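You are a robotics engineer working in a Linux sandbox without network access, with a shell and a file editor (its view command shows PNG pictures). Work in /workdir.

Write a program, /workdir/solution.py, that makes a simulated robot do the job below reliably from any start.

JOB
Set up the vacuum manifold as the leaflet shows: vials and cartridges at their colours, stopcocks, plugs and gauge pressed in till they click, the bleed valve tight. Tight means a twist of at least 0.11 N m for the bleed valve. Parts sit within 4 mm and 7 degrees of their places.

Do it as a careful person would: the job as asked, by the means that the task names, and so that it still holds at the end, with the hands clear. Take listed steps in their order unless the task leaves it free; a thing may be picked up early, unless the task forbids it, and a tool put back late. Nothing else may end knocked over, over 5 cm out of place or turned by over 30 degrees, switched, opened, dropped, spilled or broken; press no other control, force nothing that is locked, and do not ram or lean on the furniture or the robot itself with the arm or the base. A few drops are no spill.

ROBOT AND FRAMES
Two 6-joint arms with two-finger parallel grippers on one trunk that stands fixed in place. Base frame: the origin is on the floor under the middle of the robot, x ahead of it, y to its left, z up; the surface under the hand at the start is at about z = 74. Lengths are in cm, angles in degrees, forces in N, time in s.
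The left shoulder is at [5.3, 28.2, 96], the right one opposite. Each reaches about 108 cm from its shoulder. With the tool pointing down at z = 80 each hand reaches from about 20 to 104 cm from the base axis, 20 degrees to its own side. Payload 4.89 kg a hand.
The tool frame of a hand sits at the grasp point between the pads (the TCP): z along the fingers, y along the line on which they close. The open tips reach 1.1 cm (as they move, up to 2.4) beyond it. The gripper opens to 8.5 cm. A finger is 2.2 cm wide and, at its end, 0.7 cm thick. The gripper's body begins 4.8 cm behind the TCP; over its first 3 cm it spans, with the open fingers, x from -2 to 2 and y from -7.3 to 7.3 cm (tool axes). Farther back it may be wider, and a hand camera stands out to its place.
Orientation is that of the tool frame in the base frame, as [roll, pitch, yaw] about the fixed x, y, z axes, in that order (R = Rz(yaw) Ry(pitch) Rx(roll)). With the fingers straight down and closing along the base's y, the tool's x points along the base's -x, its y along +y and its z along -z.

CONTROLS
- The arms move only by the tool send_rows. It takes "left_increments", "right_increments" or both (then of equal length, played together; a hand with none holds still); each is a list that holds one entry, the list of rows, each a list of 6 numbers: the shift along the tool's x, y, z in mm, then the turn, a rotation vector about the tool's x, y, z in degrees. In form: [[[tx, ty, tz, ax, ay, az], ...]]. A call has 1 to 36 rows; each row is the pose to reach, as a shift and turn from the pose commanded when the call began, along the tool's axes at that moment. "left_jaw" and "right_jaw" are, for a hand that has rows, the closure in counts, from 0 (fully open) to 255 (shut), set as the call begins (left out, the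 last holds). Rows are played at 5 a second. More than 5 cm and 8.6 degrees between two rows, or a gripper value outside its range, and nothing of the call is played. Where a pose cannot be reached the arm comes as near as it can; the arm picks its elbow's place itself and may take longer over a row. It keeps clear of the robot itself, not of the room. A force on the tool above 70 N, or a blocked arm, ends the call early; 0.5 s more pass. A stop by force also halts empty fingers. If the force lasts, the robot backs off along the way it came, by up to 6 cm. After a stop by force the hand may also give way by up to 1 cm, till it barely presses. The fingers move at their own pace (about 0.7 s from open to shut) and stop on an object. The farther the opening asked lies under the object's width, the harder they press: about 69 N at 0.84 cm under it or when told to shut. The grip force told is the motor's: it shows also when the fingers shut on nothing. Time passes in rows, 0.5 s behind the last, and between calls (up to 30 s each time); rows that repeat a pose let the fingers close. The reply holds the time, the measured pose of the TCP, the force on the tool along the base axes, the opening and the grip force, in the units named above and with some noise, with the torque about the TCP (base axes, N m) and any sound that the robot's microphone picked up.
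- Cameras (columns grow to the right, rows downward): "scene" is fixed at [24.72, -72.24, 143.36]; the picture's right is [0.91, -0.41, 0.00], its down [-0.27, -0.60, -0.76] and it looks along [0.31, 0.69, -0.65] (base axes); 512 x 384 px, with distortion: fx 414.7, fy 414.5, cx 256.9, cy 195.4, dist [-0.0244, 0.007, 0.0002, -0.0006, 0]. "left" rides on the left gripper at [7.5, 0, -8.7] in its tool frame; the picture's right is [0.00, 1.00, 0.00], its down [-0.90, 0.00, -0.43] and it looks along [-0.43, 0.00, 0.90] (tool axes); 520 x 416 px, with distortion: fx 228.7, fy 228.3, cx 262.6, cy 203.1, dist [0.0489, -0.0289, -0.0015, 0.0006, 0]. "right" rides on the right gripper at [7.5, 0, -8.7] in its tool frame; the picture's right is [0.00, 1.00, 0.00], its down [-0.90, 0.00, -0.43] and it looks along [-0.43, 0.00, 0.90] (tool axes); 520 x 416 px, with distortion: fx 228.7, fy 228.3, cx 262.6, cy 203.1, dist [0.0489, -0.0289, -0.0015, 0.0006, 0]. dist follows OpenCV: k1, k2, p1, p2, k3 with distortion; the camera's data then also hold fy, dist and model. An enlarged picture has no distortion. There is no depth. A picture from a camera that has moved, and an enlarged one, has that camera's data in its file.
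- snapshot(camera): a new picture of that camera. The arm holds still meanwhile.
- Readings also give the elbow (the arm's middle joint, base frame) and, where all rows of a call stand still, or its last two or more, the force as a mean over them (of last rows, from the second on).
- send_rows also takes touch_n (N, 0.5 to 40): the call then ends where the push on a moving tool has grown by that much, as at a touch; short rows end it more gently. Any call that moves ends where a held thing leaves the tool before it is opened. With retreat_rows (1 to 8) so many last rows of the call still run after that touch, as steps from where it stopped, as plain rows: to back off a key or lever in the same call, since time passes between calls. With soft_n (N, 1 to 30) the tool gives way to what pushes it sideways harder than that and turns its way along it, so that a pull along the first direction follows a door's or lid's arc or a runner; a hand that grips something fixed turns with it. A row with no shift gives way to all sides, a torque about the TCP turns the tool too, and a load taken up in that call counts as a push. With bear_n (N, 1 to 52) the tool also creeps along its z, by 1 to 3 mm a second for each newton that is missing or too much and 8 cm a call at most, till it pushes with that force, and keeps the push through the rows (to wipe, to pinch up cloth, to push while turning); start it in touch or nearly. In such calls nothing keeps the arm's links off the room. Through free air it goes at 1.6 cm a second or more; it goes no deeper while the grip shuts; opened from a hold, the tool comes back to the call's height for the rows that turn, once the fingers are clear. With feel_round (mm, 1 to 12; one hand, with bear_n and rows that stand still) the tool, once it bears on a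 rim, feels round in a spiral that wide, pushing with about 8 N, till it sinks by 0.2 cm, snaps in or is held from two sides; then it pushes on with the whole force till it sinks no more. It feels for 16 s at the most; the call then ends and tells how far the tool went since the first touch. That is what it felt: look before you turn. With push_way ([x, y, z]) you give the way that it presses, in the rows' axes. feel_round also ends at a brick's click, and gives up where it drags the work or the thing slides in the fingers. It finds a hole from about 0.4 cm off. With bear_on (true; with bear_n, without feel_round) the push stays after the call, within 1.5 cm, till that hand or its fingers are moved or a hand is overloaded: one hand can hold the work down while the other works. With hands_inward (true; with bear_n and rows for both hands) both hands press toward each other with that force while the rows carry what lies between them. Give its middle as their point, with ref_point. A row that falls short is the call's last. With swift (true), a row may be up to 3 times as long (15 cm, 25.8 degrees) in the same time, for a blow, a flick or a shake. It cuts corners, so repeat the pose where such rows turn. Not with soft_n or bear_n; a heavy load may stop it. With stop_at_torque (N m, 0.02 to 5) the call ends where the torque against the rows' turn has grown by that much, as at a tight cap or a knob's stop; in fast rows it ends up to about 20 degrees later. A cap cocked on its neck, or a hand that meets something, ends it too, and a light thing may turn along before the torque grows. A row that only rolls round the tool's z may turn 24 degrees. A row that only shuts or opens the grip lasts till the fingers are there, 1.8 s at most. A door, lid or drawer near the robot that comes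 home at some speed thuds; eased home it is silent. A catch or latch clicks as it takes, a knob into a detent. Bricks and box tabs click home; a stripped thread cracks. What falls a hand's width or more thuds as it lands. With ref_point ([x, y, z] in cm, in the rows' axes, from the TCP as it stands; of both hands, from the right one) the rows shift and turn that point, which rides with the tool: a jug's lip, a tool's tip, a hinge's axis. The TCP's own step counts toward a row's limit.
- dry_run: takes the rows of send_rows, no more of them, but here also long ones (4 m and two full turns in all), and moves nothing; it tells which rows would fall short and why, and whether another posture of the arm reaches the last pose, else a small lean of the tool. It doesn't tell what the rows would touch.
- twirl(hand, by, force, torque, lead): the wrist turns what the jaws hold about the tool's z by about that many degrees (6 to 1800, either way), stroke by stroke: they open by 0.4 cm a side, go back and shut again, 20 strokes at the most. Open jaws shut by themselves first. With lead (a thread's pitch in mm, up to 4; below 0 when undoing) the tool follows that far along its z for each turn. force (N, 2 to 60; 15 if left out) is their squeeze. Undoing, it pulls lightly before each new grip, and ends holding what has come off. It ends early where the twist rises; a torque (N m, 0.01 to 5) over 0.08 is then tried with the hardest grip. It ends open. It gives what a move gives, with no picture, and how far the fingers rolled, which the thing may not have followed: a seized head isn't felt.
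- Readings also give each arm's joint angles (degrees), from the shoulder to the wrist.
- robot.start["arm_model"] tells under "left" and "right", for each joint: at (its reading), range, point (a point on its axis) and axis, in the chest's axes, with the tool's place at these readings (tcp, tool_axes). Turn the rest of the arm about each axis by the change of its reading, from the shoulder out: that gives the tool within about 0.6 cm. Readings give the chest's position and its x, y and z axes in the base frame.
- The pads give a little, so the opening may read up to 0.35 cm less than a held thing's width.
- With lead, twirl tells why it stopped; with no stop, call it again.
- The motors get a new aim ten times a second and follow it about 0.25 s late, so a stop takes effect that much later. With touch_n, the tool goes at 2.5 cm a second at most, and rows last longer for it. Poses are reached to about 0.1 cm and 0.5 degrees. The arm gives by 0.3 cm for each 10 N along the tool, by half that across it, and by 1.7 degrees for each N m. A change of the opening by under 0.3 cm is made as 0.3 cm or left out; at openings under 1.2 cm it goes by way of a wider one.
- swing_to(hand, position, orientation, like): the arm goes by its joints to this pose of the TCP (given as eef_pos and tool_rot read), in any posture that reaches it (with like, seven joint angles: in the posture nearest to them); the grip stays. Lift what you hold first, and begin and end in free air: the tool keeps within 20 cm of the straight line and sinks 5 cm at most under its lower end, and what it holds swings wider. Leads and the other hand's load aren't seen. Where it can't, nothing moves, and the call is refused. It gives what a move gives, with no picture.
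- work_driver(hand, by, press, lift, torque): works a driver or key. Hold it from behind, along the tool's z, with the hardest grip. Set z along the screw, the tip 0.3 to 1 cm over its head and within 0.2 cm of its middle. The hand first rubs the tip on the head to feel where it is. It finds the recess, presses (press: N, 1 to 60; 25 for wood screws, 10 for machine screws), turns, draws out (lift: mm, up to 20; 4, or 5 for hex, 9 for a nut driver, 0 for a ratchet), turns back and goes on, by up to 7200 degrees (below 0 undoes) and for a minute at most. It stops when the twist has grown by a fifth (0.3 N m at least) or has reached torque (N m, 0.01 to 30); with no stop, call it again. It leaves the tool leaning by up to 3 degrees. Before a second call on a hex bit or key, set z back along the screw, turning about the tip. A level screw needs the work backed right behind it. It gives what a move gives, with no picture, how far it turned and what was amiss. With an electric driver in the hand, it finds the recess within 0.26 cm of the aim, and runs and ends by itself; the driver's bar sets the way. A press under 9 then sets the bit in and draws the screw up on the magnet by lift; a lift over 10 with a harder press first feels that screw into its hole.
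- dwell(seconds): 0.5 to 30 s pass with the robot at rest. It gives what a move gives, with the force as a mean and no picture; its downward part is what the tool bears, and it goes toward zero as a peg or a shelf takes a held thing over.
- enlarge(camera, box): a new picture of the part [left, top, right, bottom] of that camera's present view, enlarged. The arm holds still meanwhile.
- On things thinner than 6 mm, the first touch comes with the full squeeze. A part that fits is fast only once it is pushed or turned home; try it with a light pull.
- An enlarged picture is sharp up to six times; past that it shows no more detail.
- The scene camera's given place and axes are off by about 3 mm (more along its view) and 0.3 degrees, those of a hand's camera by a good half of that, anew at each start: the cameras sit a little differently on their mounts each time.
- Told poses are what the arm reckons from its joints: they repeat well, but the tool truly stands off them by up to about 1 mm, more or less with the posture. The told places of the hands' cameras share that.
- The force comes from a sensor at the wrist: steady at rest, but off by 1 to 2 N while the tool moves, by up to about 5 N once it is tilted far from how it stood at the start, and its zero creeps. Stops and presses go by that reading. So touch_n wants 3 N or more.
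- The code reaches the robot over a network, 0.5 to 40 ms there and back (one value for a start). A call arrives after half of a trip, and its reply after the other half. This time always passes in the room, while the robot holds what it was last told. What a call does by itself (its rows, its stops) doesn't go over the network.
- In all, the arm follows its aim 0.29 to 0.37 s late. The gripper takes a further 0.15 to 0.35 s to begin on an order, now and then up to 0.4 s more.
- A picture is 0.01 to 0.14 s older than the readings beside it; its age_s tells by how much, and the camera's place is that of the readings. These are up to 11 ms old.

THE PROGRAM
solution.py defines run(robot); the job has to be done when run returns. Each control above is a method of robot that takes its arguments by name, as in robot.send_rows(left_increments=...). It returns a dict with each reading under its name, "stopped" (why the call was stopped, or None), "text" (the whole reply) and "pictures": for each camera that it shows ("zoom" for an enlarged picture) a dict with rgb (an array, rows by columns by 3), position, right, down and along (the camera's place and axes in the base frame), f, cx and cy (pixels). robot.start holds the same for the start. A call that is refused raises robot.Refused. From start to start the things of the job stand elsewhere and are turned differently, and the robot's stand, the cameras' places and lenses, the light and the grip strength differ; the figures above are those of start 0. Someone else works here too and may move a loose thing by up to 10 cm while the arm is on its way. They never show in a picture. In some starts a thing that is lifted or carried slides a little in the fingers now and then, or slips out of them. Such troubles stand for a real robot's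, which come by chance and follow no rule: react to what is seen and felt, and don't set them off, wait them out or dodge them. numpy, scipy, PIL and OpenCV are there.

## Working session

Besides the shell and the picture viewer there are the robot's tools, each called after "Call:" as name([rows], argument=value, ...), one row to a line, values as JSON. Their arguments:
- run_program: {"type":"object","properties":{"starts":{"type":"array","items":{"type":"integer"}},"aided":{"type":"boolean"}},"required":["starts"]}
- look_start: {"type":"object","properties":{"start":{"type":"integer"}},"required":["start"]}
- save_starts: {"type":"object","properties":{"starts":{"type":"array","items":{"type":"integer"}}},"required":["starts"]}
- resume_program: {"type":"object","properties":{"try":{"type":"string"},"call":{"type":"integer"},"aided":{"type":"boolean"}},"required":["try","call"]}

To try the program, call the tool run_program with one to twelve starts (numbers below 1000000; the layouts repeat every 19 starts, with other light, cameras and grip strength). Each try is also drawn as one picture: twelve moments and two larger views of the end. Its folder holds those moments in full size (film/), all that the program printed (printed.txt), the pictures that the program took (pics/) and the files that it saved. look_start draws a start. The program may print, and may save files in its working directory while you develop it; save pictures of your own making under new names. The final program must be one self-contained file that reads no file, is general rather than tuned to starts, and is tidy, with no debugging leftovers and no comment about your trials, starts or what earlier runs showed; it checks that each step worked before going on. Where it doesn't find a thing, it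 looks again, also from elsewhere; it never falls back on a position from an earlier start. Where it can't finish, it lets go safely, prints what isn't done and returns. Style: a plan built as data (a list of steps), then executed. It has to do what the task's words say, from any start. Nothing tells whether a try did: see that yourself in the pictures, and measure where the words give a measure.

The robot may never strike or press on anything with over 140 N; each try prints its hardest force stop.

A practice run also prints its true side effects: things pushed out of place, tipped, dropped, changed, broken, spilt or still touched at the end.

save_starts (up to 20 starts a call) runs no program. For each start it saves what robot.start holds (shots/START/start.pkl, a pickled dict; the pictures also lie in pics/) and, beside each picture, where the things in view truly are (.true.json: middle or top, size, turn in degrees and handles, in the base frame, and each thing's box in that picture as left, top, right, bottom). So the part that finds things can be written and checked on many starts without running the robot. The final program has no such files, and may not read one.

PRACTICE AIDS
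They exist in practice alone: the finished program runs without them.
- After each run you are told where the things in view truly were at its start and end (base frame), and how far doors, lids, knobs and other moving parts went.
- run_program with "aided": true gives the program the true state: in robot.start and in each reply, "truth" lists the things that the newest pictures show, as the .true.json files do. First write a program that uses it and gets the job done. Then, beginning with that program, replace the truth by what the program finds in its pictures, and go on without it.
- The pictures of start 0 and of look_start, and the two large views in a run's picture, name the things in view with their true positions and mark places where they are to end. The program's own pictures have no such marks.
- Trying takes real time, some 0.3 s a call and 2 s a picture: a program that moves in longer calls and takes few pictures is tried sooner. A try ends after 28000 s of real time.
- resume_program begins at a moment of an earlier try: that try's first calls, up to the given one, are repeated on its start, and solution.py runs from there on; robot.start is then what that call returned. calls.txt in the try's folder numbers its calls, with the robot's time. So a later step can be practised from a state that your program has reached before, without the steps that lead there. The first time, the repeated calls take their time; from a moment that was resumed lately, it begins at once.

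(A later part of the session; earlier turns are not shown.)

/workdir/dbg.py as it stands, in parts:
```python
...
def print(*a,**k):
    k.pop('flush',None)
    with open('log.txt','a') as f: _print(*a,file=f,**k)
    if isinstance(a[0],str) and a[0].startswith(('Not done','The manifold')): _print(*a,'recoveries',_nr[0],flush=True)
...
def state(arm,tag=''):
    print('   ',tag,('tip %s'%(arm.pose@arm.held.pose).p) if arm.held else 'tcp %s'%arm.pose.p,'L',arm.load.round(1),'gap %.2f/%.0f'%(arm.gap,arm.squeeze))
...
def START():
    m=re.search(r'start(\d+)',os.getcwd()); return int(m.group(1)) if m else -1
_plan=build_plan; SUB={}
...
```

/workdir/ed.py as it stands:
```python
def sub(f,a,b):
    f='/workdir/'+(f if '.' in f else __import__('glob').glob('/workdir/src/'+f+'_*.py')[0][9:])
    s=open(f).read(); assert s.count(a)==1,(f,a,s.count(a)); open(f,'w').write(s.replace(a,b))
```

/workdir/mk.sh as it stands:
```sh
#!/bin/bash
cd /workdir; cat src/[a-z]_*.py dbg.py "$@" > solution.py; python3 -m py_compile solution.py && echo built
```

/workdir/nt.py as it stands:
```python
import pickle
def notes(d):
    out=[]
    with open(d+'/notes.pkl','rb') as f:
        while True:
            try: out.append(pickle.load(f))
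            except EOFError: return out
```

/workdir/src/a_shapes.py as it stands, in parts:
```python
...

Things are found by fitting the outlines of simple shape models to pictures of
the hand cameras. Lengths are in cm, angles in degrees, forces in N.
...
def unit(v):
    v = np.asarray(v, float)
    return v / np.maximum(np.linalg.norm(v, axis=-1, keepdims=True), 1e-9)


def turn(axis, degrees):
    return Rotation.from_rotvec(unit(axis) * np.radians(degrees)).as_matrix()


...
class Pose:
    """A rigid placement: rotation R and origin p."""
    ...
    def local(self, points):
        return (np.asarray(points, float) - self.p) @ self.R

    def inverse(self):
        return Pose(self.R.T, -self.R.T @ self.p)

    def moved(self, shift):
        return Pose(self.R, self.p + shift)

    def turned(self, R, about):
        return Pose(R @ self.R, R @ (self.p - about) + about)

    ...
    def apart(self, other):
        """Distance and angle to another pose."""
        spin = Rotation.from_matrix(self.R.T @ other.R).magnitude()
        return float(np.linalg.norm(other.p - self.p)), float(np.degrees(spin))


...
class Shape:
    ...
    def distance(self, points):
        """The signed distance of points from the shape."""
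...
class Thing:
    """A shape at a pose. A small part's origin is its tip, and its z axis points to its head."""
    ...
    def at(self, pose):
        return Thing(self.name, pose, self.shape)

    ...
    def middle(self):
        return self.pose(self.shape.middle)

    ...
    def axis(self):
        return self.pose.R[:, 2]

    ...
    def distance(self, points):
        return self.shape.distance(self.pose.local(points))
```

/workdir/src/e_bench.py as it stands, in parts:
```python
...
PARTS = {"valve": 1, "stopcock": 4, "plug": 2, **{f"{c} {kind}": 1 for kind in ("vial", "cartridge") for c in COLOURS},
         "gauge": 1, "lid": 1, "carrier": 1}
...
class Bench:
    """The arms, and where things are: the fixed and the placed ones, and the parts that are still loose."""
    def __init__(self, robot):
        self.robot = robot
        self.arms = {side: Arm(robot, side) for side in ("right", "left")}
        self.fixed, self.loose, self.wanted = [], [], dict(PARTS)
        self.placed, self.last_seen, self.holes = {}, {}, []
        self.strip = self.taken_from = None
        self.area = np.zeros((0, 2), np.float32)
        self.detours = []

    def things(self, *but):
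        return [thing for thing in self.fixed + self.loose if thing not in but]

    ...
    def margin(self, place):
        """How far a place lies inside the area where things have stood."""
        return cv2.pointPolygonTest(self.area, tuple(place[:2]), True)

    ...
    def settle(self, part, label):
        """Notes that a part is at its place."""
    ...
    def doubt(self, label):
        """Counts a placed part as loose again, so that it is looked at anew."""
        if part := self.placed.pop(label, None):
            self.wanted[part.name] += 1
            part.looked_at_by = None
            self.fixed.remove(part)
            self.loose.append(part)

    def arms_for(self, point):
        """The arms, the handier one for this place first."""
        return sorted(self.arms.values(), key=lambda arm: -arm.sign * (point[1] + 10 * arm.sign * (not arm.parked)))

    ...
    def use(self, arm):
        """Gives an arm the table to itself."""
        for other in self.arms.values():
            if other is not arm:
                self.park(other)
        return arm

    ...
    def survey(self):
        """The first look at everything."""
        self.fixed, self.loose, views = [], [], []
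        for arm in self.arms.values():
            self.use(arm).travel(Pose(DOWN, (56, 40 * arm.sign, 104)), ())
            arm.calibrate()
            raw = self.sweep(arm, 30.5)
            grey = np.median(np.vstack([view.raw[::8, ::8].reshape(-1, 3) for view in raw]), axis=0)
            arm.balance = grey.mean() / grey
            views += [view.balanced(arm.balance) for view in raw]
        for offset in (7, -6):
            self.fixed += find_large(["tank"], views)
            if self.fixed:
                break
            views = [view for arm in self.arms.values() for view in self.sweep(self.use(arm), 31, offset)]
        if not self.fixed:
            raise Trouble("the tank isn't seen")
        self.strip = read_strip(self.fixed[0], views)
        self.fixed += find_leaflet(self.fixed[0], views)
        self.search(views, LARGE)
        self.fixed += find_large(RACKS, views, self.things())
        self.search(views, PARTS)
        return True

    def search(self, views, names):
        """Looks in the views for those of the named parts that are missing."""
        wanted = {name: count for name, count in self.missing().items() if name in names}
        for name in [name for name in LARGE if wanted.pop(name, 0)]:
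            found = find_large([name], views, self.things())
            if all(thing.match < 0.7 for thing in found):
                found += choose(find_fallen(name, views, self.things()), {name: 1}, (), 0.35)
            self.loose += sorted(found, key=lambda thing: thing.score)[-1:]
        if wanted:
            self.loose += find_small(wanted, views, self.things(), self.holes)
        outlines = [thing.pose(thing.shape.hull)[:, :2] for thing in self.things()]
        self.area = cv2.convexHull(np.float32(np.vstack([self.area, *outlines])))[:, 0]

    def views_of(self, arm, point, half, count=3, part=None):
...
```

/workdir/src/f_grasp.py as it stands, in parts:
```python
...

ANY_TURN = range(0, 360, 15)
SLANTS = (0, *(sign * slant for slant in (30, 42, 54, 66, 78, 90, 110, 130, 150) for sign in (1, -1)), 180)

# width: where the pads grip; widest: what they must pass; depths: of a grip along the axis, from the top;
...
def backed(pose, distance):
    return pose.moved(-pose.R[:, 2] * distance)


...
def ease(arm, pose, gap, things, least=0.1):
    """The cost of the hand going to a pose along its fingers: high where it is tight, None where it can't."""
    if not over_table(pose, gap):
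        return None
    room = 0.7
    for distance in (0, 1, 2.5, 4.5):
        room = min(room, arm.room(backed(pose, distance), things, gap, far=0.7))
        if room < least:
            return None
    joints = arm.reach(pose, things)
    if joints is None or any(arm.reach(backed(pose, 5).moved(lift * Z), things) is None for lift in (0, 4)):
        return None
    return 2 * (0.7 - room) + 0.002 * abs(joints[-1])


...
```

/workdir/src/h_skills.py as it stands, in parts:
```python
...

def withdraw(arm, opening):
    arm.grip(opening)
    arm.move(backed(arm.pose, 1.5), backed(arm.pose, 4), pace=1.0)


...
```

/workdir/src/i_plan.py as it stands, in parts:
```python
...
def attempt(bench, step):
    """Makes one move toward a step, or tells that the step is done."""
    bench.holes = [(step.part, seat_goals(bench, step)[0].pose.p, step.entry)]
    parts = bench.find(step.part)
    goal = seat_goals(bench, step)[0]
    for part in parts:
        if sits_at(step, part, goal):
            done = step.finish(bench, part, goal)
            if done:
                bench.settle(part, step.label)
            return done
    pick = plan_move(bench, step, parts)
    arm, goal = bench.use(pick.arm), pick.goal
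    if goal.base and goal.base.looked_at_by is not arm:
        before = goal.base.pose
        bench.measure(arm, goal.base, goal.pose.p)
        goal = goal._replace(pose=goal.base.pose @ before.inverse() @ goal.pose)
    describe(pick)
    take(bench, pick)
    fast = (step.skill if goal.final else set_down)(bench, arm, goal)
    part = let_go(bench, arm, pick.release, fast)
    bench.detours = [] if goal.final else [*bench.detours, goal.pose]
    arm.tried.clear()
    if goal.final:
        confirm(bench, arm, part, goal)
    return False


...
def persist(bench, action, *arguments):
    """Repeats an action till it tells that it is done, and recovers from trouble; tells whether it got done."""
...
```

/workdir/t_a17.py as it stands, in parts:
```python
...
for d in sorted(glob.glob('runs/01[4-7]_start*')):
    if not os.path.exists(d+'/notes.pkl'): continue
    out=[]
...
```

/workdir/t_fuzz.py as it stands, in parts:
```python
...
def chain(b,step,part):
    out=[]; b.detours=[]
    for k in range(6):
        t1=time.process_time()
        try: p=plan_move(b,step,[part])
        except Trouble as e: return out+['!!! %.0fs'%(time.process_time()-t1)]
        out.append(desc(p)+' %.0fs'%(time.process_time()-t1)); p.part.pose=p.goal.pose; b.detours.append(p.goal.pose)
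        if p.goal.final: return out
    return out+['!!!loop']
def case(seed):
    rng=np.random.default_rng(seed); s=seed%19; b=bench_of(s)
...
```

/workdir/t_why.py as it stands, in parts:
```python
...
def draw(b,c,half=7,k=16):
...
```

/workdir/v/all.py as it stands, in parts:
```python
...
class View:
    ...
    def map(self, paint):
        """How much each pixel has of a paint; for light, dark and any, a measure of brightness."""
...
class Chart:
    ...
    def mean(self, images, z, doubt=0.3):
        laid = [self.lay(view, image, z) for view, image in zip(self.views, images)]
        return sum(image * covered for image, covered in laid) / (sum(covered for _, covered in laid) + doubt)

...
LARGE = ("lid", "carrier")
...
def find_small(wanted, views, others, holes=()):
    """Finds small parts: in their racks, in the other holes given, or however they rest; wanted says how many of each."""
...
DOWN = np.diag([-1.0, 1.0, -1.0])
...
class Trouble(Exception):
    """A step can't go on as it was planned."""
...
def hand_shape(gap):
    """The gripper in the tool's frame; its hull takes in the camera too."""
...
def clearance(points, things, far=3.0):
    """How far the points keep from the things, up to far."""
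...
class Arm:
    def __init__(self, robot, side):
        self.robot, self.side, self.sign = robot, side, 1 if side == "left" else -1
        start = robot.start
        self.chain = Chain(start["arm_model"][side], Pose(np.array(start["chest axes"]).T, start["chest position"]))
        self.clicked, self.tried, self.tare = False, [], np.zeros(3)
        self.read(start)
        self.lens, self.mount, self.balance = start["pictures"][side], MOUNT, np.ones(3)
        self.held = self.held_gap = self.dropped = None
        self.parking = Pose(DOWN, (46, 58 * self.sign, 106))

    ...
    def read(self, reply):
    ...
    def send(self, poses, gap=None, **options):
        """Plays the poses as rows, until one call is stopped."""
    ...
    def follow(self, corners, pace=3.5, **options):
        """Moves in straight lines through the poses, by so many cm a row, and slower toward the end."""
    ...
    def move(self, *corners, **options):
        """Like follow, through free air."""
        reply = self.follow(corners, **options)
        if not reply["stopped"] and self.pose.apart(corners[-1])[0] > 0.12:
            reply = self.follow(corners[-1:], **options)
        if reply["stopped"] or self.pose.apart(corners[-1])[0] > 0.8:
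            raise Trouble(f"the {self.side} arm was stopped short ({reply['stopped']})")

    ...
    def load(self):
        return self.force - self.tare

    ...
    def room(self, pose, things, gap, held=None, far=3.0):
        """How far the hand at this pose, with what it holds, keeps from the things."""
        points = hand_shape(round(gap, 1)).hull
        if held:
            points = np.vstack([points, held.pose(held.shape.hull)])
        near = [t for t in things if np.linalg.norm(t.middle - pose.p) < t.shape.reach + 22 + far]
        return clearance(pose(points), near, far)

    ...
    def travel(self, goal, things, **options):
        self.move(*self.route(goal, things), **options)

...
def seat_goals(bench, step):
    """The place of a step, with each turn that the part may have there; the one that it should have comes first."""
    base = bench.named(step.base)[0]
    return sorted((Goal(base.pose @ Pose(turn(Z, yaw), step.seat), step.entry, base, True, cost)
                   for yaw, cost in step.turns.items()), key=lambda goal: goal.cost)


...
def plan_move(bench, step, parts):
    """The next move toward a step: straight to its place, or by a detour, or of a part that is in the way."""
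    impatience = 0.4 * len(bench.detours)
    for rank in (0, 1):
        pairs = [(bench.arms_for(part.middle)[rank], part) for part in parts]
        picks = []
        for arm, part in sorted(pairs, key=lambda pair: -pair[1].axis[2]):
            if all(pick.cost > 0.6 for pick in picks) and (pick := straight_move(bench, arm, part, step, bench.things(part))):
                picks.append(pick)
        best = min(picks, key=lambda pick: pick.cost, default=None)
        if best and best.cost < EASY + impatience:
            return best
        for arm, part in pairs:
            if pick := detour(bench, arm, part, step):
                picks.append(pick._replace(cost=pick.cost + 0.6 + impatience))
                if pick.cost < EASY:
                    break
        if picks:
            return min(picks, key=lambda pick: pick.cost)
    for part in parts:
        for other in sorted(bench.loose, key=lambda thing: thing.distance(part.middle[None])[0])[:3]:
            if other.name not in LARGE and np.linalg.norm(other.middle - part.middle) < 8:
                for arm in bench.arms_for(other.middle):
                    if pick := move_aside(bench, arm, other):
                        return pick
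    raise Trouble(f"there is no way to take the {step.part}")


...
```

```bash
cd /workdir && sed -n 73,76p runs/026_start124/log.txt | cut -c1-150; cat > t_roll.py <<'E'
from t_fuzz import *
def rolled(seed):
    c=case(seed)
    if not c: return
    b,step,part=c
    if part.axis[2]<-.9 or part.kind in('valve','gauge'): return
    rng=np.random.default_rng(seed+5); things=b.things(part); way=unit(np.cross(Z,part.axis))*rng.choice([-1,1])
    free=lambda pose: clearance(pose(part.shape.hull),things,.2)>.03
    pose=part.pose; n=0
    while free(pose.moved(way*.1)):
        pose=pose.moved(way*.1); n+=1
        if n>120: return
    for _ in range(int(rng.uniform(0,2)**2*40)):
        c0=part.at(pose).middle
        o=[p for p in (pose.turned(turn(Z,a),c0).moved(way*s) for s in(.08,.04,.02) for a in(0,2,-2)) if free(p)]
        if not o: break
        pose=o[0]
    part.pose=pose; return b,step,part
if __name__=='__main__':
  for seed in map(int,sys.argv[1:]):
    c=rolled(seed)
    if not c: continue
    b,step,part=c; m=part.middle; near=min(b.things(part),key=lambda t:t.distance(part.pose(part.shape.hull)).min())
    print(seed,part.kind,m,near.name,' | '.join(chain(b,step,part)),flush=True)
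E
export OMP_NUM_THREADS=1; (timeout 560 python3 t_roll.py $(seq 1000 2 1150) > v/r1.txt &) ; timeout 560 python3 t_roll.py $(seq 1001 2 1151) > v/r2.txt; sleep 5; cat v/r1.txt v/r2.txt | wc -l; grep -h '!!!' v/r1.txt v/r2.txt | cut -c1-170
```

```text
  > right plug [102.51 -68.96  75.08] tilt 96 -> SEAT c0.9 slant 42 handtilt 54>41 ex1
 [11] last plug m0.10 tip shift [0.02 0.13 0.01] turn [-0.  -0.   0.1] 
  the plug is no longer where it was
!! RECOVER 2
64
1010 stopcock [66.46 -3.49 74.57] tank !!! 4s
1038 plug [ 64.25 -17.73  74.69] tank r stopcock(91) REST(90) c1.6 sl91 0>1 ex1 5s | !!! 4s
1037 plug [ 59.39 -18.53  74.69] tank !!! 5s
1047 vial [67.96 26.12 74.87] vial rack !!! 15s
1073 plug [ 49.34 -17.2   74.69] tank !!! 4s
```

```bash
cd /workdir && cp -r src src_ctx9 && cat ed.py && python3 - <<'E'
from ed import sub
open('src/f_grasp.py','a').write('''

def plan_shove(arm, part, things):
    """Where the shut fingers start, and their stroke, to push a part away from what hems it in; or None."""
    hull, hand, options = part.pose(part.shape.hull), hand_shape(0), []
    snug, leans = clearance(hull, things, 0.15) - 0.06, (0, 20, -20, 40, -40)
    for yaw in ANY_TURN:
        way = turn(Z, yaw) @ X
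        rooms = [clearance(hull + way * length, things, 2.5) for length in np.linspace(0.3, SHOVE, 8)]
        if min(rooms) > snug:
            options += [(lift - rooms[-1] + 0.01 * (abs(tilt) + abs(lean)), lift, way,
                         turn(Z, yaw) @ turn(Y, tilt) @ turn(X, lean) @ turn(Z, spin) @ DOWN)
                        for lift, tilt, lean, spin in itertools.product((0.2, 0.55, 1.12), leans, leans, range(0, 360, 90))]
    for _, lift, way, R in sorted(options, key=lambda option: option[0]):
        tips = hand.hull @ R.T
        lowest = tips[tips[:, 2] < tips[:, 2].min() + 0.05].mean(0)
        pose = Pose(R, np.r_[part.middle[:2], part.bottom + lift] - lowest)
        start = next((start for back in np.arange(0.3, 6, 0.15)
                      if hand.distance((start := pose.moved(-back * way)).local(hull)).min() > 0.15), None)
        if (start and all(arm.room(start.moved(way * length), things, 0, far=0.2) > 0.1 for length in np.linspace(0, SHOVE, 6))
                and ease(arm, start, 0, [*things, part]) is not None
                and not any(start.apart(tried)[0] < 0.5 for tried in arm.tried)):
            return start, way * SHOVE
    return None
''')
sub('f','''ANY_TURN = range(0, 360, 15)
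''','''ANY_TURN = range(0, 360, 15)
SHOVE = 3.0
''')
sub('g','''    raise Trouble(f"there is no way to take the {step.part}")''','''    return None''')
sub('g','''or of a part that is in the way."""''','''or of a part that is in the way; or None."""''')
sub('h','''def withdraw(arm, opening):''','''def shove(bench, parts):
    """Pushes one of the small parts away from what hems it in; tells whether there was a way to."""
    for part in parts:
        for arm in bench.arms_for(part.middle):
            if part.name not in LARGE and (plan := plan_shove(arm, part, bench.things(part))):
                start, stroke = plan
                print("  > shove", part.name, part.middle, start.p, start.R[:, 2], stroke)
                bench.use(arm).travel(backed(start, 5), bench.things(), gap=0)
                arm.tried.append(start)
                part.looked_at_by = None
                arm.move(backed(start, 1.5), pace=1.5)
                arm.follow([start, start.moved(-0.2 * Z)], pace=0.1, touch_n=4)
                state(arm, "down")
                arm.send([arm.pose.moved(0.08 * Z)] * 2)
                arm.follow([arm.pose.moved(stroke)], pace=0.2, touch_n=10)
                state(arm, "shoved")
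                part.pose = part.pose.moved((arm.pose.p - start.p) * [1, 1, 0])
                arm.move(arm.pose.moved(0.3 * (Z - unit(stroke))), backed(arm.pose, 4), pace=1.0)
                return True
    return False


def withdraw(arm, opening):''')
sub('i','''    pick = plan_move(bench, step, parts)
''','''    pick = plan_move(bench, step, parts)
    if (not pick or pick.arm.tried and pick.cost > 3) and shove(bench, parts):
        return False
    if not pick:
        raise Trouble(f"there is no way to take the {step.part}")
''')
E
cat mkfinal.py; python3 - <<'E'
import re
s=open('t_fuzz.py').read()
s=s.replace("""        try: p=plan_move(b,step,[part])
        except Trouble as e: return out+['!!! %.0fs'%(time.process_time()-t1)]
""","""        p=plan_move(b,step,[part])
        if not p:
            q=next((q for a in b.arms_for(part.middle) if (q:=plan_shove(a,part,b.things(part)))),None)
            if not q: return out+['!!! %.0fs'%(time.process_time()-t1)]
            out.append('SHOVE %s %s z%.2f %.0fs'%(q[1],q[0].R[:,2],q[0](hand_shape(0).hull)[:,2].min()-74,time.process_time()-t1)); part.pose=part.pose.moved(q[1]*.9); continue
""")
open('t_fuzz.py','w').write(s)
E
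OMP_NUM_THREADS=1 python3 t_roll.py 1010 1038 1037 1047 1073
```

```text
def sub(f,a,b):
    f='/workdir/'+(f if '.' in f else __import__('glob').glob('/workdir/src/'+f+'_*.py')[0][9:])
    s=open(f).read(); assert s.count(a)==1,(f,a,s.count(a)); open(f,'w').write(s.replace(a,b))
import glob,re,py_compile
s=''.join(open(f).read() for f in sorted(glob.glob('/workdir/src/[a-z]_*.py')))
s=''.join(l for l in s.splitlines(True) if not l.lstrip().startswith(('note(','state(','describe(','print("     off"')))
open('/workdir/solution.py','w').write(s); py_compile.compile('/workdir/solution.py'); print(len(s.splitlines()),'lines')
1010 stopcock [66.46 -3.49 74.57] tank SHOVE [3. 0. 0.] [-0.64  0.   -0.77] z1.12 12s | r stopcock(90) REST(90) c1.6 sl90 25>25 ex1 119s | l stopcock(90) c1.1 sl42 48>42 ex1 2s
1038 plug [ 64.25 -17.73  74.69] tank r stopcock(91) REST(90) c1.6 sl91 0>1 ex1 6s | SHOVE [-0.78 -2.9   0.  ] [ 0.62 -0.17 -0.77] z1.12 19s | r plug(90) REST(90) c1.7 sl90 0>0 ex1 3s | r plug(90) c0.5 sl42 48>42 ex1 2s
1037 plug [ 59.39 -18.53  74.69] tank SHOVE [0. 3. 0.] [ 0.64 -0.   -0.77] z0.55 20s | SHOVE [-3.  0.  0.] [ 0.64 -0.   -0.77] z1.12 12s | r plug(90) REST(90) c1.4 sl90 25>25 ex1 2s | r plug(90) c0.4 sl42 48>42 ex1 2s
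1047 vial [67.96 26.12 74.87] vial rack !!! 85s
1073 plug [ 49.34 -17.2   74.69] tank SHOVE [-2.12 -2.12  0.  ] [ 0.45  0.45 -0.77] z1.12 14s | r plug(90) REST(90) c1.3 sl90 0>0 ex1 7s | r plug(90) c1.6 sl66 24>66 ex1 5s
```

```bash
cd /workdir && python3 - <<'E'
from ed import sub
sub('h','''                print("  > shove", part.name, part.middle, start.p, start.R[:, 2], stroke)
''','''                state(arm, "shove %s %s %s %s %s" % (part.name, part.middle, start.p, start.R[:, 2], stroke))
''')
E
cat > t_s1.py <<'E'
from t_roll import *
b,step,part=rolled(1047); things=b.things(part)
cv2.imwrite('v/a.png',draw(b,part.middle,12,14))
hull=part.pose(part.shape.hull); print(part.axis,clearance(hull,things,.15))
for yaw in ANY_TURN:
    way=turn(Z,yaw)@X; print(yaw,np.array([clearance(hull+way*l,things,2.5) for l in (.3,1,2,3)]),end=';')
E
OMP_NUM_THREADS=1 python3 t_s1.py
```

```text
[0.07 1.   0.  ] 0.030855797949761232
0 [0.14 0.8  1.76 1.9 ];15 [0.12 0.75 1.65 2.5 ];30 [0.09 0.65 1.43 2.24];45 [0.05 0.49 1.09 1.73];60 [0.03 0.28 0.69 1.09];75 [0.03 0.04 0.22 0.41];90 [ 0.01 -0.04 -0.11 -0.18];105 [-0.07 -0.2  -0.2  -0.2 ];120 [-0.14 -0.2  -0.2  -0.2 ];135 [-0.2 -0.2 -0.2 -0.2];150 [-0.2 -0.2 -0.2 -0.2];165 [-0.2 -0.2 -0.2 -0.2];180 [-0.2 -0.2 -0.2 -0.2];195 [-0.2 -0.2 -0.2 -0.2];210 [-0.2 -0.2 -0.2 -0.2];225 [-0.17 -0.2  -0.2  -0.21];240 [-0.1  -0.2  -0.2  -0.39];255 [-0.03 -0.16 -0.03 -0.39];270 [ 0.03  0.03 -0.1  -0.39];285 [ 0.03  0.17 -0.03 -0.39];300 [ 0.03  0.4   0.17 -0.39];315 [ 0.07  0.58  0.49 -0.22];330 [0.11 0.71 0.9  0.4 ];345 [0.14 0.78 1.38 1.12];
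```

View /workdir/v/a.png

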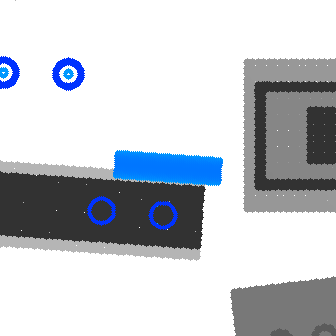

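```bash
cd /workdir && python3 - <<'E'
s=open('src/f_grasp.py').read()
i=s.index('def plan_shove')
s=s[:i]+'''def plan_shove(arm, part, things):
    """Where the shut fingers start, and their stroke, to push a part away from what hems it in; or None."""
    hull, tips, options = part.pose(part.shape.hull), hand_shape(0).hull, []
    snug, leans = clearance(hull, things, 0.15) - 0.06, (0, 20, -20, 40, -40)
    for yaw in ANY_TURN:
        way = turn(Z, yaw) @ X
        rooms = [clearance(hull + way * length, things, 2.5) for length in np.linspace(0.3, SHOVE, 8)]
        if min(rooms) > snug and rooms[-1] > 0.5:
            for tilt, lean, spin in itertools.product(leans, leans, range(0, 360, 90)):
                R = turn(Z, yaw) @ turn(Y, tilt) @ turn(X, lean) @ turn(Z, spin) @ DOWN
                lowest = R @ tips[tips @ R[2] < (tips @ R[2]).min() + 0.05].mean(0)
                for lift, share in itertools.product((0.2, 0.55, 1.12), (0, 1, -1)):
                    aim = np.r_[part.pose(Z * part.shape.middle * (1 + share))[:2], part.bottom + lift]
                    options.append((lift + abs(share) - rooms[-1] + 0.01 * (abs(tilt) + abs(lean)), Pose(R, aim - lowest), way))
    for _, pose, way in sorted(options, key=lambda option: option[0]):
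        if arm.room(pose, things, 0, far=0.2) > 0.1:
            starts = (pose.moved(-back * way) for back in np.arange(0.3, 9, 0.15))
            start = next(start for start in starts if arm.room(start, [part], 0, far=0.2) > 0.15)
            if (all(arm.room(start.moved(way * length), things, 0, far=0.2) > 0.1 for length in np.linspace(0, SHOVE, 6))
                    and all(start.apart(tried)[0] > 0.5 for tried in arm.tried) and ease(arm, start, 0, [*things, part]) is not None):
                return start, way * SHOVE
    return None
'''
s=s.replace('''            start = next(start for start in starts if arm.room(start, [part], 0, far=0.2) > 0.15)
''','''            start = next((start for start in starts if arm.room(start, [part], 0, far=0.2) > 0.15), pose)
''')
open('src/f_grasp.py','w').write(s)
E
OMP_NUM_THREADS=1 python3 t_roll.py 1047 1038 1037 1073; grep -n "slipped\|missed" -B3 -A3 runs/026_start111/log.txt | tail -24 | cut -c1-160; tail -42 runs/026_start111/calls.txt | tr '\n' ';'
```

```text
1047 vial [67.96 26.12 74.87] vial rack SHOVE [2.9  0.78 0.  ] [ 0.33  0.09 -0.94] z0.20 18s | l vial(90) REST(90) c2.0 sl90 15>0 ex1 2s | l vial(90) REST(0) c2.4 sl42 48>42 ex1 1s | l vial(0) c0.1 sl0 0>0 ex1 1s
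1038 plug [ 64.25 -17.73  74.69] tank r stopcock(91) REST(90) c1.6 sl91 0>1 ex1 6s | SHOVE [-2.9   0.78  0.  ] [ 0.62 -0.17 -0.77] z1.12 8s | r plug(90) REST(90) c1.8 sl90 25>25 ex1 2s | r plug(90) c0.5 sl42 48>42 ex1 2s
1037 plug [ 59.39 -18.53  74.69] tank SHOVE [-2.6  1.5  0. ] [ 0.35 -0.6  -0.72] z1.12 8s | r plug(90) REST(90) c1.4 sl90 25>25 ex1 4s | r plug(90) c0.8 sl42 48>42 ex1 4s
1073 plug [ 49.34 -17.2   74.69] tank SHOVE [-2.12 -2.12  0.  ] [ 0.45  0.45 -0.77] z1.12 7s | r plug(90) REST(90) c1.3 sl90 0>0 ex1 7s | r plug(90) c1.6 sl66 24>66 ex1 5s
264-    table -0.19 tcp [ 42.55 -20.14  76.54] L [ 0.1 -0.8 -1. ] gap 3.15/0
265-    grip tcp [ 42.55 -20.15  76.64] L [ 0.8 -0.4 -1. ] gap 1.93/60
266-   t1374 r [ 47.98 -15.36  96.73] F [ 0.3 -0.6 -0.4] gap 0.00/48N | heard: thud / stopped in row 15 (right hand): the held thing left the tool; the commande
267:  the stopcock slipped out of the fingers
268-!! RECOVER 2
269-  > right stopcock [48.9  -8.4  74.61] tilt 90 -> REST [42.   -6.65 74.64] c3.4 slant 94 handtilt 15>15 ex1
270- [65] last stopcock m0.93 tip shift [-0.01 -0.   -0.01] turn [-0.  0.  0.] err [0.   0.01 0.01] tilt 90/90 yaw -33/-123
271-    grip tcp [ 46.44 -10.03  77.52] L [-1.8  1.4 11.8] gap 0.00/50
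272:  the fingers missed the stopcock
273-!! RECOVER 3
274-   t1440 r [46.13 -9.87 78.46] F [-0.2 -0.1 -1.7] gap 0.00/48N | stopped in row 4 (right hand): the held thing left the tool; the commanded pose is now the 
275-  there is no way to take the stopcock
657 1420.1 s enlarge;658 1422.6 s send_rows;659 1422.7 s enlarge;660 1430.8 s send_rows;661 1430.8 s enlarge;662 1432.4 s send_rows;663 1433.7 s send_rows;664 1436.7 s send_rows;665 1438.6 s send_rows;666 1439.8 s send_rows;667 1443.6 s send_rows;668 1443.6 s enlarge;669 1446.1 s send_rows;670 1446.1 s enlarge;671 1448.7 s send_rows;672 1448.7 s enlarge;673 1456.3 s send_rows;674 1459.3 s send_rows;675 1459.3 s enlarge;676 1461.8 s send_rows;677 1461.8 s enlarge;678 1464.3 s send_rows;679 1464.4 s enlarge;680 1472.1 s send_rows;681 1475.1 s send_rows;682 1476.4 s send_rows;683 1476.4 s enlarge;684 1478.9 s send_rows;685 1479.0 s enlarge;686 1481.4 s send_rows;687 1481.5 s enlarge;688 1489.2 s send_rows;689 1492.2 s send_rows;690 1492.2 s enlarge;691 1494.8 s send_rows;692 1494.8 s enlarge;693 1497.3 s send_rows;694 1498.6 s send_rows;695 1498.6 s enlarge;696 1506.2 s send_rows;697 1511.7 s send_rows;698 1513.0 s send_rows;
```

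```bash
cd /workdir && cat > v/resume.py <<'E'

# resume harness: RES={start:(dir,note index,first step label)}
def run(robot):
    d,k,label=RES[START()]; N=[]
    with open('/workdir/runs/'+d+'/notes.pkl','rb') as f:
        while True:
            try: N.append(pickle.load(f))
            except EOFError: break
    s0=pickle.load(open(f'/workdir/shots/{START()}/start.pkl','rb'))
    class P:
        start={**s0,**{a:b for a,b in robot.start.items() if a not in('pictures','arm_model')}}
        def __getattr__(s,a): return getattr(robot,a)
    bench=Bench(P())
    for n in N:
        arm=bench.arms['left' if 0 else min(bench.arms,key=lambda s:abs(bench.arms[s].lens['f']*0+_side(n,s)))]
        arm.mount=Pose(*n['tool']).inverse()@Pose(*n['cam']); arm.balance=n['bal']
    A=[Thing(a,Pose(r,p)) for a,r,p in N[k]['things']]; A0=[Thing(a,Pose(r,p)) for a,r,p in N[0]['things']]
    bench.area=cv2.convexHull(np.float32(np.vstack([t.pose(t.shape.hull)[:,:2] for t in A+A0])))[:,0]
    bench.fixed=[t for t in A if t.name not in PARTS]; bench.loose=[t for t in A if t.name in PARTS]
    bench.strip=eval(re.search(r'\{.*\}',open('/workdir/runs/'+d+'/log.txt').read())[0])
    plan=_plan(bench.strip); i=[s.label for s in plan].index(label)
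    for step in plan[:i]:
        seat=seat_goals(bench,step)[0].pose.p
        part=min((t for t in bench.loose if t.name==step.part),key=lambda t:np.linalg.norm(t.pose.p-seat)); part.fast=step.finish is not rests; bench.settle(part,step.label)
    for step in plan[i:i+COUNT]:
        print('Step:',step.label); bench.doubt(step.label)
        if not persist(bench,attempt,step): break
    persist(bench,clear_away); print('Not done?',[s.label for s in plan if s.label not in bench.placed])
_S={}
def _side(n,s):
    key=tuple(np.round(n['bal'],4)); _S.setdefault(key,'right' if not _S else 'left'); return 0 if _S[key]==s else 1
E
cat > v/cfg.py <<'E'
RES={111:('026_start111',-1,'stopcock at red')}; COUNT=1
E
./mk.sh v/cfg.py v/resume.py; ls shots | tr '\n' ' '
```

```text
built
0 1 10 11 12 13 14 15 16 17 18 2 3 4 5 6 7 8 9 
```

Call:
save_starts(starts=[111])

```text
shots/111: start.pkl, pics/000_scene.true.json, pics/000_right.true.json, pics/000_left.true.json
```

Call:
resume_program(try="026_start111", call=672, aided=true)

```text
start 111: the program ran to its end; ended at 1727 s after 142 calls; force stops 0; side effects: none; picture: runs/028_start111/film.png
truly, at the start (base frame, cm): vial carrier middle [38.5, 28.8, 78.3], turned -95.0 degrees; manifold lid middle [42.7, -1.7, 76.3], turned -67.0 degrees; red-banded vial middle [48.6, 21.6, 78.2], turned -90.0 degrees; red-banded cartridge middle [56.2, 26.0, 77.7], turned 33.0 degrees; yellow-banded vial middle [48.6, 30.4, 78.2], turned -90.0 degrees; yellow-banded cartridge middle [63.7, 12.4, 77.7], turned 77.0 degrees; green-banded vial middle [48.6, 17.2, 78.2], turned -90.0 degrees; green-banded cartridge middle [63.1, 45.6, 77.7], turned -30.0 degrees; blue-banded vial middle [48.6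, 26.0, 78.2], turned -90.0 degrees; blue-banded cartridge middle [75.2, 16.3, 77.7], turned 128.0 degrees; luer stopcock middle [49.1, -18.2, 74.6], turned 180.0 degrees; luer stopcock middle [46.2, -24.4, 74.6], turned 104.0 degrees; luer stopcock middle [55.4, -37.8, 74.6], turned 132.0 degrees; luer stopcock middle [42.7, -41.8, 74.6], turned 53.0 degrees; blanking plug middle [38.6, -21.6, 74.7], turned 91.0 degrees; blanking plug middle [35.5, -36.1, 74.7], turned -79.0 degrees
truly, at the end (base frame, cm): vial carrier middle [55.3, -2.6, 79.3], turned -90.0 degrees; manifold lid middle [55.2, -2.6, 85.4], turned -90.0 degrees; red-banded vial middle [55.2, 3.8, 79.2], turned -30.0 degrees; red-banded cartridge middle [56.2, 26.0, 77.7], turned 33.0 degrees; yellow-banded vial middle [55.2, 0.6, 79.2], turned -135.0 degrees; yellow-banded cartridge middle [63.7, 12.4, 77.7], turned 77.0 degrees; green-banded vial middle [55.2, -5.7, 79.2], turned -120.0 degrees; green-banded cartridge middle [63.1, 45.6, 77.7], turned -30.0 degrees; blue-banded vial middle [55.2, -9.0, 79.2], turned -60.0 degrees; blue-banded cartridge middle [75.2, 16.3, 77.7], turned 128.0 degrees; luer stopcock middle [55.0, 3.8, 85.9], turned -90.0 degrees; luer stopcock middle [55.0, 0.6, 85.9], turned -90.0 degrees; blanking plug middle [55.3, 7.0, 86.1], turned 179.0 degrees; vacuum gauge middle [58.1, -19.2, 79.8], turned -124.0 degrees; bleed valve middle [52.5, -19.2, 79.7], turned -11.0 degrees; stopcock stand middle [51.8, -36.0, 75.5], turned -90.0 degrees
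Not done? ['blue cartridge', 'green cartridge', 'yellow cartridge', 'red cartridge', 'blue cartridge', 'green cartridge', 'yellow cartridge', 'red cartridge'] recoveries 0
```

```bash
cd /workdir && cut -c1-170 runs/028_start111/log.txt | head -30
```

```text
   t1449 r [54.44  0.59 93.91] F [ 0.3 -0.5 -1. ] gap 0.00/48N | 2.40 times; it has an f, cx and cy of its own
   t1449 l [ 45.99  57.97 106.03] F [-0.1 -0.3 -0.1] gap 2.67/0N | 2.40 times; it has an f, cx and cy of its own
Step: stopcock at red
    shove stopcock [49.18 -8.25 74.63] [48.96 -8.17 77.76] [ 0.56 -0.32 -0.77] [-2.6  1.5  0. ] tcp [54.31  0.62 94.06] L [-0.2 -0.6 -1.6] gap 0.00/48
    down tcp [48.89 -8.12 77.56] L [-0.6  0.2 -1.1] gap 0.00/48
    shoved tcp [46.34 -6.67 77.63] L [-0.1  0.  -1.4] gap 0.00/48
  > right stopcock [48.33 -7.84 74.94] tilt 91 -> REST [43.66 -4.34 74.64] c2.6 slant 84 handtilt 25>25 ex1
 [1] last stopcock m0.91 tip shift [0.04 0.01 0.01] turn [ 0.2  0.  -0.4] err [ 0.01 -0.03  0.03] tilt 90/90 yaw -23/68
   t1518 r [47.6  -7.76 76.26] F [ 0.  -0.6 -0.9] gap 5.85/0N | stopped in row 9 (right hand): TOUCH
    table -0.29 tcp [47.6  -7.76 76.26] L [ 0.  -0.6 -0.9] gap 5.85/0
    grip tcp [47.42 -7.72 76.78] L [-6.3 -2.   7.5] gap 2.85/59
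 [2] slid? stopcock m0.49 tip shift [0.02 0.07 0.17] turn [-0.7 34.5  2.1] err [-0.73 -0.42  0.3 ] tilt 82/77 yaw -41/7
 [3] hold stopcock m0.19 tip shift [-0.02  0.01 -0.14] turn [0.  0.1 0.1] err [-0.92 -0.4   0.28] tilt 90/77 yaw -45/7
   t1532 r [41.39 -5.66 76.82] F [0.3 0.5 0.6] gap 2.85/60N | stopped in row 15 (right hand): TOUCH
    touch 0.08 tip [43.71 -4.35 74.72] L [0.4 0.3 1.3] gap 2.85/60
    press 2 tip [43.72 -4.33 74.72] L [-1.1 -1.4  7.6] gap 2.85/60
    relax tip [43.69 -4.36 74.72] L [-0.4 -0.4  2.8] gap 2.85/60
  > right stopcock [43.18 -6.27 74.63] tilt 90 -> REST [42.   -3.65 74.64] c1.4 slant 66 handtilt 24>24 ex1
 [4] last stopcock m0.87 tip shift [-0.01  0.   -0.  ] turn [ 0.1  0.  -0. ] err [-0.01  0.04  0.04] tilt 90/90 yaw -56/-146
   t1574 r [42.3  -6.88 76.6 ] F [ 0.2 -0.5 -1.7] gap 3.15/0N | stopped in row 6 (right hand): TOUCH
    table -0.30 tcp [42.3  -6.88 76.6 ] L [ 0.3 -0.7 -1. ] gap 3.15/0
    grip tcp [42.29 -6.87 76.69] L [ 0.6 -1.4 -0.7] gap 1.93/60
 [5] hold stopcock m0.62 tip shift [ 0.05 -0.    0.02] turn [ 0.8  0.6 -0.4] err [ 0.05 -0.04  0.08] tilt 89/90 yaw -0/-90
   t1590 r [42.34 -7.04 76.72] F [ 1.1 -0.3 -0.6] gap 1.93/59N | stopped in row 15 (right hand): TOUCH
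    touch 0.12 tip [42.01 -3.62 74.76] L [0.4 0.2 0.7] gap 1.93/59
    press 1 tip [42.02 -3.62 74.76] L [-0.6  0.3  5.9] gap 1.93/60
    relax tip [42.02 -3.62 74.76] L [ 0.4 -0.1  0.4] gap 1.93/59
  > right stopcock [42.31 -5.96 74.62] tilt 91 -> SEAT c1.2 slant 54 handtilt 37>54 ex1
 [6] last stopcock m0.85 tip shift [-0.01 -0.02  0.  ] turn [-0.1  0.1  0.2] err [ 0.03 -0.05  0.03] tilt 91/90 yaw 0/-90
   t1634 r [42.38 -8.08 76.53] F [ 1.5 -0.3 -1. ] gap 3.15/0N | stopped in row 7 (right hand): TOUCH
```

```bash
cd /workdir && cat t_fall.py t_run.py | head -60; python3 - <<'E'
from nt import notes
for s in (123,124):
    N=notes(f'runs/026_start{s}')
    print([ (n['n'],n['tag']) for n in N if n['a'][2][0]>95])
E
```

```text
from t_run import *
import re
def after(d,n,k0,k1):
    """views k0..k1 after note n, with the calibrated mount of that note's side"""
    C=calibrated(d); note,view,k=C[n]; F=zooms(d)
    fix=ortho_R(told(load(F[k]))).inverse()@view.camera
    V=[]
    for f in F[k+k0:k+k1]:
        cam=ortho_R(told(load(f)))@fix; tool=cam@MOUNT.inverse()
        V.append(View(load(f),cam,note['bal'],[Thing('hand',tool,hand_shape(3.0))]))
    return V,[Thing(a,Pose(r,p)) for a,r,p in note['things']]
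if __name__=='__main__':
  ims=[]
  for d,name in (('runs/019_start10','valve'),('runs/019_start15','valve'),('runs/019_start11','carrier'),('runs/019_start16','carrier'),('runs/019_start10','gauge')):
    n=[x['n'] for x in notes(d) if x['tag']=='last' and (x['a'][0]==name or name=='gauge')][0]
    V,T=after(d,n,1,6); T=[t for t in T if t.name!=name]; t0=time.time()
    P=crossings(V,paint_of(name),MARKS[name][1],T); print(d,name,np.array(P).round(1).tolist()[:6])
    c=sorted(find_fallen(name,V,T),key=lambda t:-t.score)
    print('  %.0fs'%(time.time()-t0),[(t.middle.round(1).tolist(),round(angle(t.axis,Z)),round(t.match,2),round(t.score)) for t in c[:3]],flush=True)
    if c: ims.append(crop(V[0],[c[0]],c[0].middle,c[0].shape.reach+1))
  sheet(ims,5)
from dev import *
def zooms(d): return sorted(glob.glob(d+'/pics/*zoom.png'),key=lambda f:int(f.split('/')[-1].split('_')[0]))
def views(d,sl,side=None):
    V=[]
    for f in zooms(d)[sl]:
        p=load(f); V.append(View(p,ortho_R(told(p))))
    return V
from nt import notes
def calibrated(d):
    """views of a run with the program's own camera poses, by the constant told error"""
    N=notes(d); P=[load(f) for f in zooms(d)]; out={}
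    for n in N:
        for k,p in enumerate(P):
            if np.allclose(p['position'],n['pic']['position'],atol=.006) and abs(p['f']-n['pic']['f'])<.1 and abs(p['cx']-n['pic']['cx'])<.1: out[n['n']]=(n,View(p,Pose(*n['cam']),n['bal']),k)
    return out
[(15, 'last'), (16, 'last')]
[(11, 'last'), (12, 'last'), (13, 'last'), (14, 'last'), (15, 'last'), (16, 'last')]
```

View /workdir/runs/026_start124/n011.png

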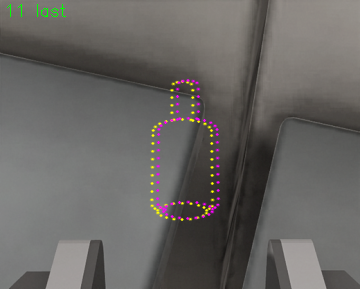

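```bash
cd /workdir && python3 - <<'E'
from ed import sub
sub('e','''        if wanted:
            self.loose += find_small(wanted, views, self.things(), self.holes)
        outlines = [thing.pose(thing.shape.hull)[:, :2] for thing in self.things()]
        self.area = cv2.convexHull(np.float32(np.vstack([self.area, *outlines])))[:, 0]
''','''        if wanted:
            self.loose += [part for part in find_small(wanted, views, self.things(), self.holes)
                           if part.match > 0.62 or self.area is None or self.margin(part.middle) > -12]
''')
sub('e','''        self.search(views, PARTS)
        return True
''','''        self.search(views, PARTS)
        self.area = cv2.convexHull(np.float32(np.vstack([thing.pose(thing.shape.hull)[:, :2] for thing in self.things()])))
        return True
''')
sub('e','''        self.strip = self.taken_from = None
        self.area = np.zeros((0, 2), np.float32)
''','''        self.strip = self.taken_from = self.area = None
''')
sub('e','''inside the area where things have stood."""''','''inside the area where things stood at first."""''')
E
cat src/b_*.py
```

```text
# ------------------------------------------------------------------ seeing

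def ramp(values, low, high):
    return np.clip((values - low) / (high - low), 0, 1)


def sample(image, at):
    """Interpolates an image at an array of (column, row) places."""
    flat = np.asarray(at, np.float32).reshape(-1, at.shape[-2], 2)
    out = cv2.remap(image, flat, None, cv2.INTER_LINEAR, borderMode=cv2.BORDER_REPLICATE)
    return out.reshape(at.shape[:-1] + image.shape[2:])


class View:
    """An undistorted picture with its camera's pose and the things that block its sight."""

    def __init__(self, picture, camera, balance=(1, 1, 1), blocks=()):
        self.picture, self.camera, self.blocks = picture, camera, list(blocks)
        self.f, self.centre = picture["f"], np.array([picture["cx"], picture["cy"]])
        self.raw, self.balance = picture["rgb"], np.float32(balance)
        self.size = np.array(self.raw.shape[1::-1])
        self.image = cv2.GaussianBlur(self.raw * self.balance / np.float32(255), (0, 0), 0.7)
        self._maps = {}

    def balanced(self, balance):
        return View(self.picture, self.camera, balance, self.blocks)

    @property
    def eye(self):
        return self.camera.p

    def project(self, points):
        local = self.camera.local(points)
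        return local[..., :2] / np.maximum(local[..., 2:], 0.1) * self.f + self.centre

    def scale(self, point):
        """Pixels for each cm at that point."""
        return self.f / max(self.camera.local(point)[2], 1.0)

    def shows(self, at, border=3):
        return ((at > border) & (at < self.size - 1 - border)).all(-1)

    def map(self, paint):
        """How much each pixel has of a paint; for light, dark and any, a measure of brightness."""
        if paint not in self._maps:
            if paint in ("any", "light", "dark"):
                value = np.log(self.image.min(2) * 0.5 + self.image.mean(2) * 0.5 + 0.04) * 2.5
                self._maps[paint] = -value if paint == "dark" else value
            else:
                hue, saturation, bright = cv2.split(cv2.cvtColor(self.image, cv2.COLOR_RGB2HSV))
                value = ramp(saturation * bright / (bright + 0.04), 0.2, 0.45)
                if paint != "colour":
                    middle, width = HUES[paint]
                    value = value * ramp(np.abs(wrap(hue - middle)), width * 1.4, width * 0.7)
                self._maps[paint] = value.astype(np.float32)
        return self._maps[paint]

    def outline(self, thing, others=()):
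        """The thing's edges in sight: points, their pixels, outward normals there, paints and lengths."""
        rows = thing.shape.outline(thing.pose.local(self.eye))
        points = thing.pose(rows[:, :3])
        at = self.project(points)
        keep = self.shows(at)
        sight = self.eye - thing.middle
        for other in itertools.chain(self.blocks, others):
            off = other.middle - thing.middle
            aside = np.linalg.norm(off - sight * np.clip(off @ sight / (sight @ sight), 0, 1))
            if aside < other.shape.reach + thing.shape.reach and keep.any():
                keep[keep] = ~other.hides(points[keep], self.eye, 0.1 if other in self.blocks else -0.03)
        rows, points, at = rows[keep], points[keep], at[keep]
        tangent = (self.project(points + 0.01 * rows[:, 3:6] @ thing.pose.R.T) - at) * 100
        outward = self.project(points + 0.01 * rows[:, 6:9] @ thing.pose.R.T) - at
        normal = unit(tangent[:, ::-1] * [1, -1])
        normal *= np.where((normal * outward).sum(1) < 0, -1, 1)[:, None]
        lengths = rows[:, 10] * np.linalg.norm(tangent, axis=1) / self.scale(thing.middle)
        return points, at, normal, rows[:, 9].astype(int), lengths

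    def contrast(self, inside, outside, paints):
        """From 0 to 1, how much the pairs of places look like the two sides of an edge of these paints."""
        result = np.zeros(inside.shape[:-1], np.float32)
        for index in np.unique(paints):
            rows, paint = paints == index, PAINTS[index]
            step = sample(self.map(paint), inside[rows]) - sample(self.map(paint), outside[rows])
            if paint in ("any", "light", "dark"):
                step = np.abs(step) if paint == "any" else np.maximum(step, -0.25 * step)
                step = step ** 2 / (step ** 2 + (0.35 if paint == "dark" else 0.22) ** 2)
            result[rows] = np.clip(step, 0, 1)
        return result

    def find_edges(self, at, normal, paints, reach):
        """Along each normal, the offset in pixels of the likeliest edge within reach, and its strength."""
        offsets = np.arange(-int(reach) - 3, int(reach) + 4, dtype=float)
        line = at[:, None] + offsets[:, None] * normal[:, None]
        beside = (normal[:, ::-1] * [1, -1])[:, None]
        profile = sum(sample(self.image, line + k * beside) for k in (-1.2, 0, 1.2)) / 3
        slope = np.linalg.norm(profile[:, 2:] - profile[:, :-2], axis=2)
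        before, here, after = slope[:, :-2], slope[:, 1:-1], slope[:, 2:]
        strength = self.contrast(line[:, :-4] - 0.5 * normal[:, None], line[:, 4:] + 0.5 * normal[:, None], paints)
        strength *= (here >= before) & (here > after)
        best = np.argmax(strength * np.sqrt(here) * np.exp(-(offsets[2:-2] / (reach + 1)) ** 2), 1)
        pick = np.arange(len(at)), best
        curve = np.minimum(before[pick] - 2 * here[pick] + after[pick], -1e-6)
        return offsets[2:-2][best] + np.clip((before[pick] - after[pick]) / (2 * curve), -0.5, 0.5), strength[pick]


FREE = (1.0, 1.0, 1.0, 20, 20, 20)
UPRIGHT = (1.0, 1.0, 1.0, 0.3, 0.3, 20)
LEVEL = (1.0, 1.0, 0.15, 0.1, 0.1, 20)


def fit(thing, views, others=(), slack=FREE, reaches=(0.4, 0.25, 0.15, 0.1, 0.08), frame=np.eye(3), pivot=None):
    """The thing, moved so that its outline lies on the edges in the views.

    slack says how far its pivot, or else its middle, may move along the frame's axes, and how far it may turn about them.
    """
    prior, pivot = thing.pose, thing.shape.middle if pivot is None else pivot
    axes = np.kron(np.eye(2), frame)
    stiffness = axes @ np.diag(1 / np.r_[slack[:3], np.radians(slack[3:])] ** 2) @ axes.T
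    for reach in reaches:
        rows, offsets, weights, centre = [], [], [], thing.pose(pivot)
        for view in views:
            points, at, normal, paints, lengths = view.outline(thing, others)
            if len(points) < 4:
                continue
            pixels = max(reach * view.scale(thing.middle), 1.5)
            offset, strength = view.find_edges(at, normal, paints, pixels)
            local = view.camera.local(points)
            across = np.c_[normal, -(normal * local[:, :2]).sum(1) / local[:, 2]] @ view.camera.R.T
            rows.append(np.c_[across, np.cross(points - centre, across)])
            offsets.append(offset * local[:, 2] / view.f)
            weights.append(strength * lengths / (0.02 ** 2 + (0.6 * local[:, 2] / view.f) ** 2))
        if not rows:
            break
        rows, offsets, weights = np.vstack(rows), np.hstack(offsets), np.hstack(weights)
        away = np.r_[centre - prior(pivot), Rotation.from_matrix(thing.pose.R @ prior.R.T).as_rotvec()]
        step = np.zeros(6)
        for width in (0.8, 0.5, 0.35):
            weighted = rows.T * (weights / (1 + ((offsets - rows @ step) / (reach * width)) ** 2) ** 2)
            step = np.linalg.solve(weighted @ rows + stiffness, weighted @ offsets - stiffness @ away)
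        thing = thing.at(thing.pose.turned(Rotation.from_rotvec(step[3:]).as_matrix(), centre).moved(step[:3]))
    return rate(thing, views, others)


def rate(thing, views, others=()):
    """Sets the thing's match, the share of its outline that the views bear out, and its score, the weight of it."""
    found = seen = whole = 0.0
    for view in views:
        whole += view.outline(thing)[4].sum()
        points, at, normal, paints, lengths = view.outline(thing, others)
        if len(points) >= 4:
            near = max(0.05 * view.scale(thing.middle), 1.1)
            offset, strength = view.find_edges(at, normal, paints, near * 1.5)
            found += (lengths * strength * np.exp(-(offset / (1.4 * near)) ** 4)).sum()
            seen += lengths.sum()
    thing.match, thing.score, thing.seen = found / max(seen, 0.55 * whole, 1.0), found - 0.3 * seen, seen
    return thing


def slide(thing, views, shifts, others=(), gap=0.14):
    """A rough score of the thing for each of these shifts."""
    scores = np.zeros(len(shifts))
    for view in views:
        points, at, normal, paints, lengths = view.outline(thing, others)
        if len(points) >= 4:
            moved = at[:, None] + (view.project(thing.middle + shifts) - view.project(thing.middle))
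            across = normal[:, None] * gap * view.scale(thing.middle)
            scores += lengths @ (view.contrast(moved - across, moved + across, paints) - 0.3)
    return scores


def grid(*ranges):
    """All combinations of the values from -half to half, for each (half, step)."""
    return np.array(list(itertools.product(*[np.arange(-half, half + 1e-6, step) for half, step in ranges])))
```

```bash
cd /workdir && echo > v/cfg.py && ./mk.sh v/cfg.py
```

```text
built
```

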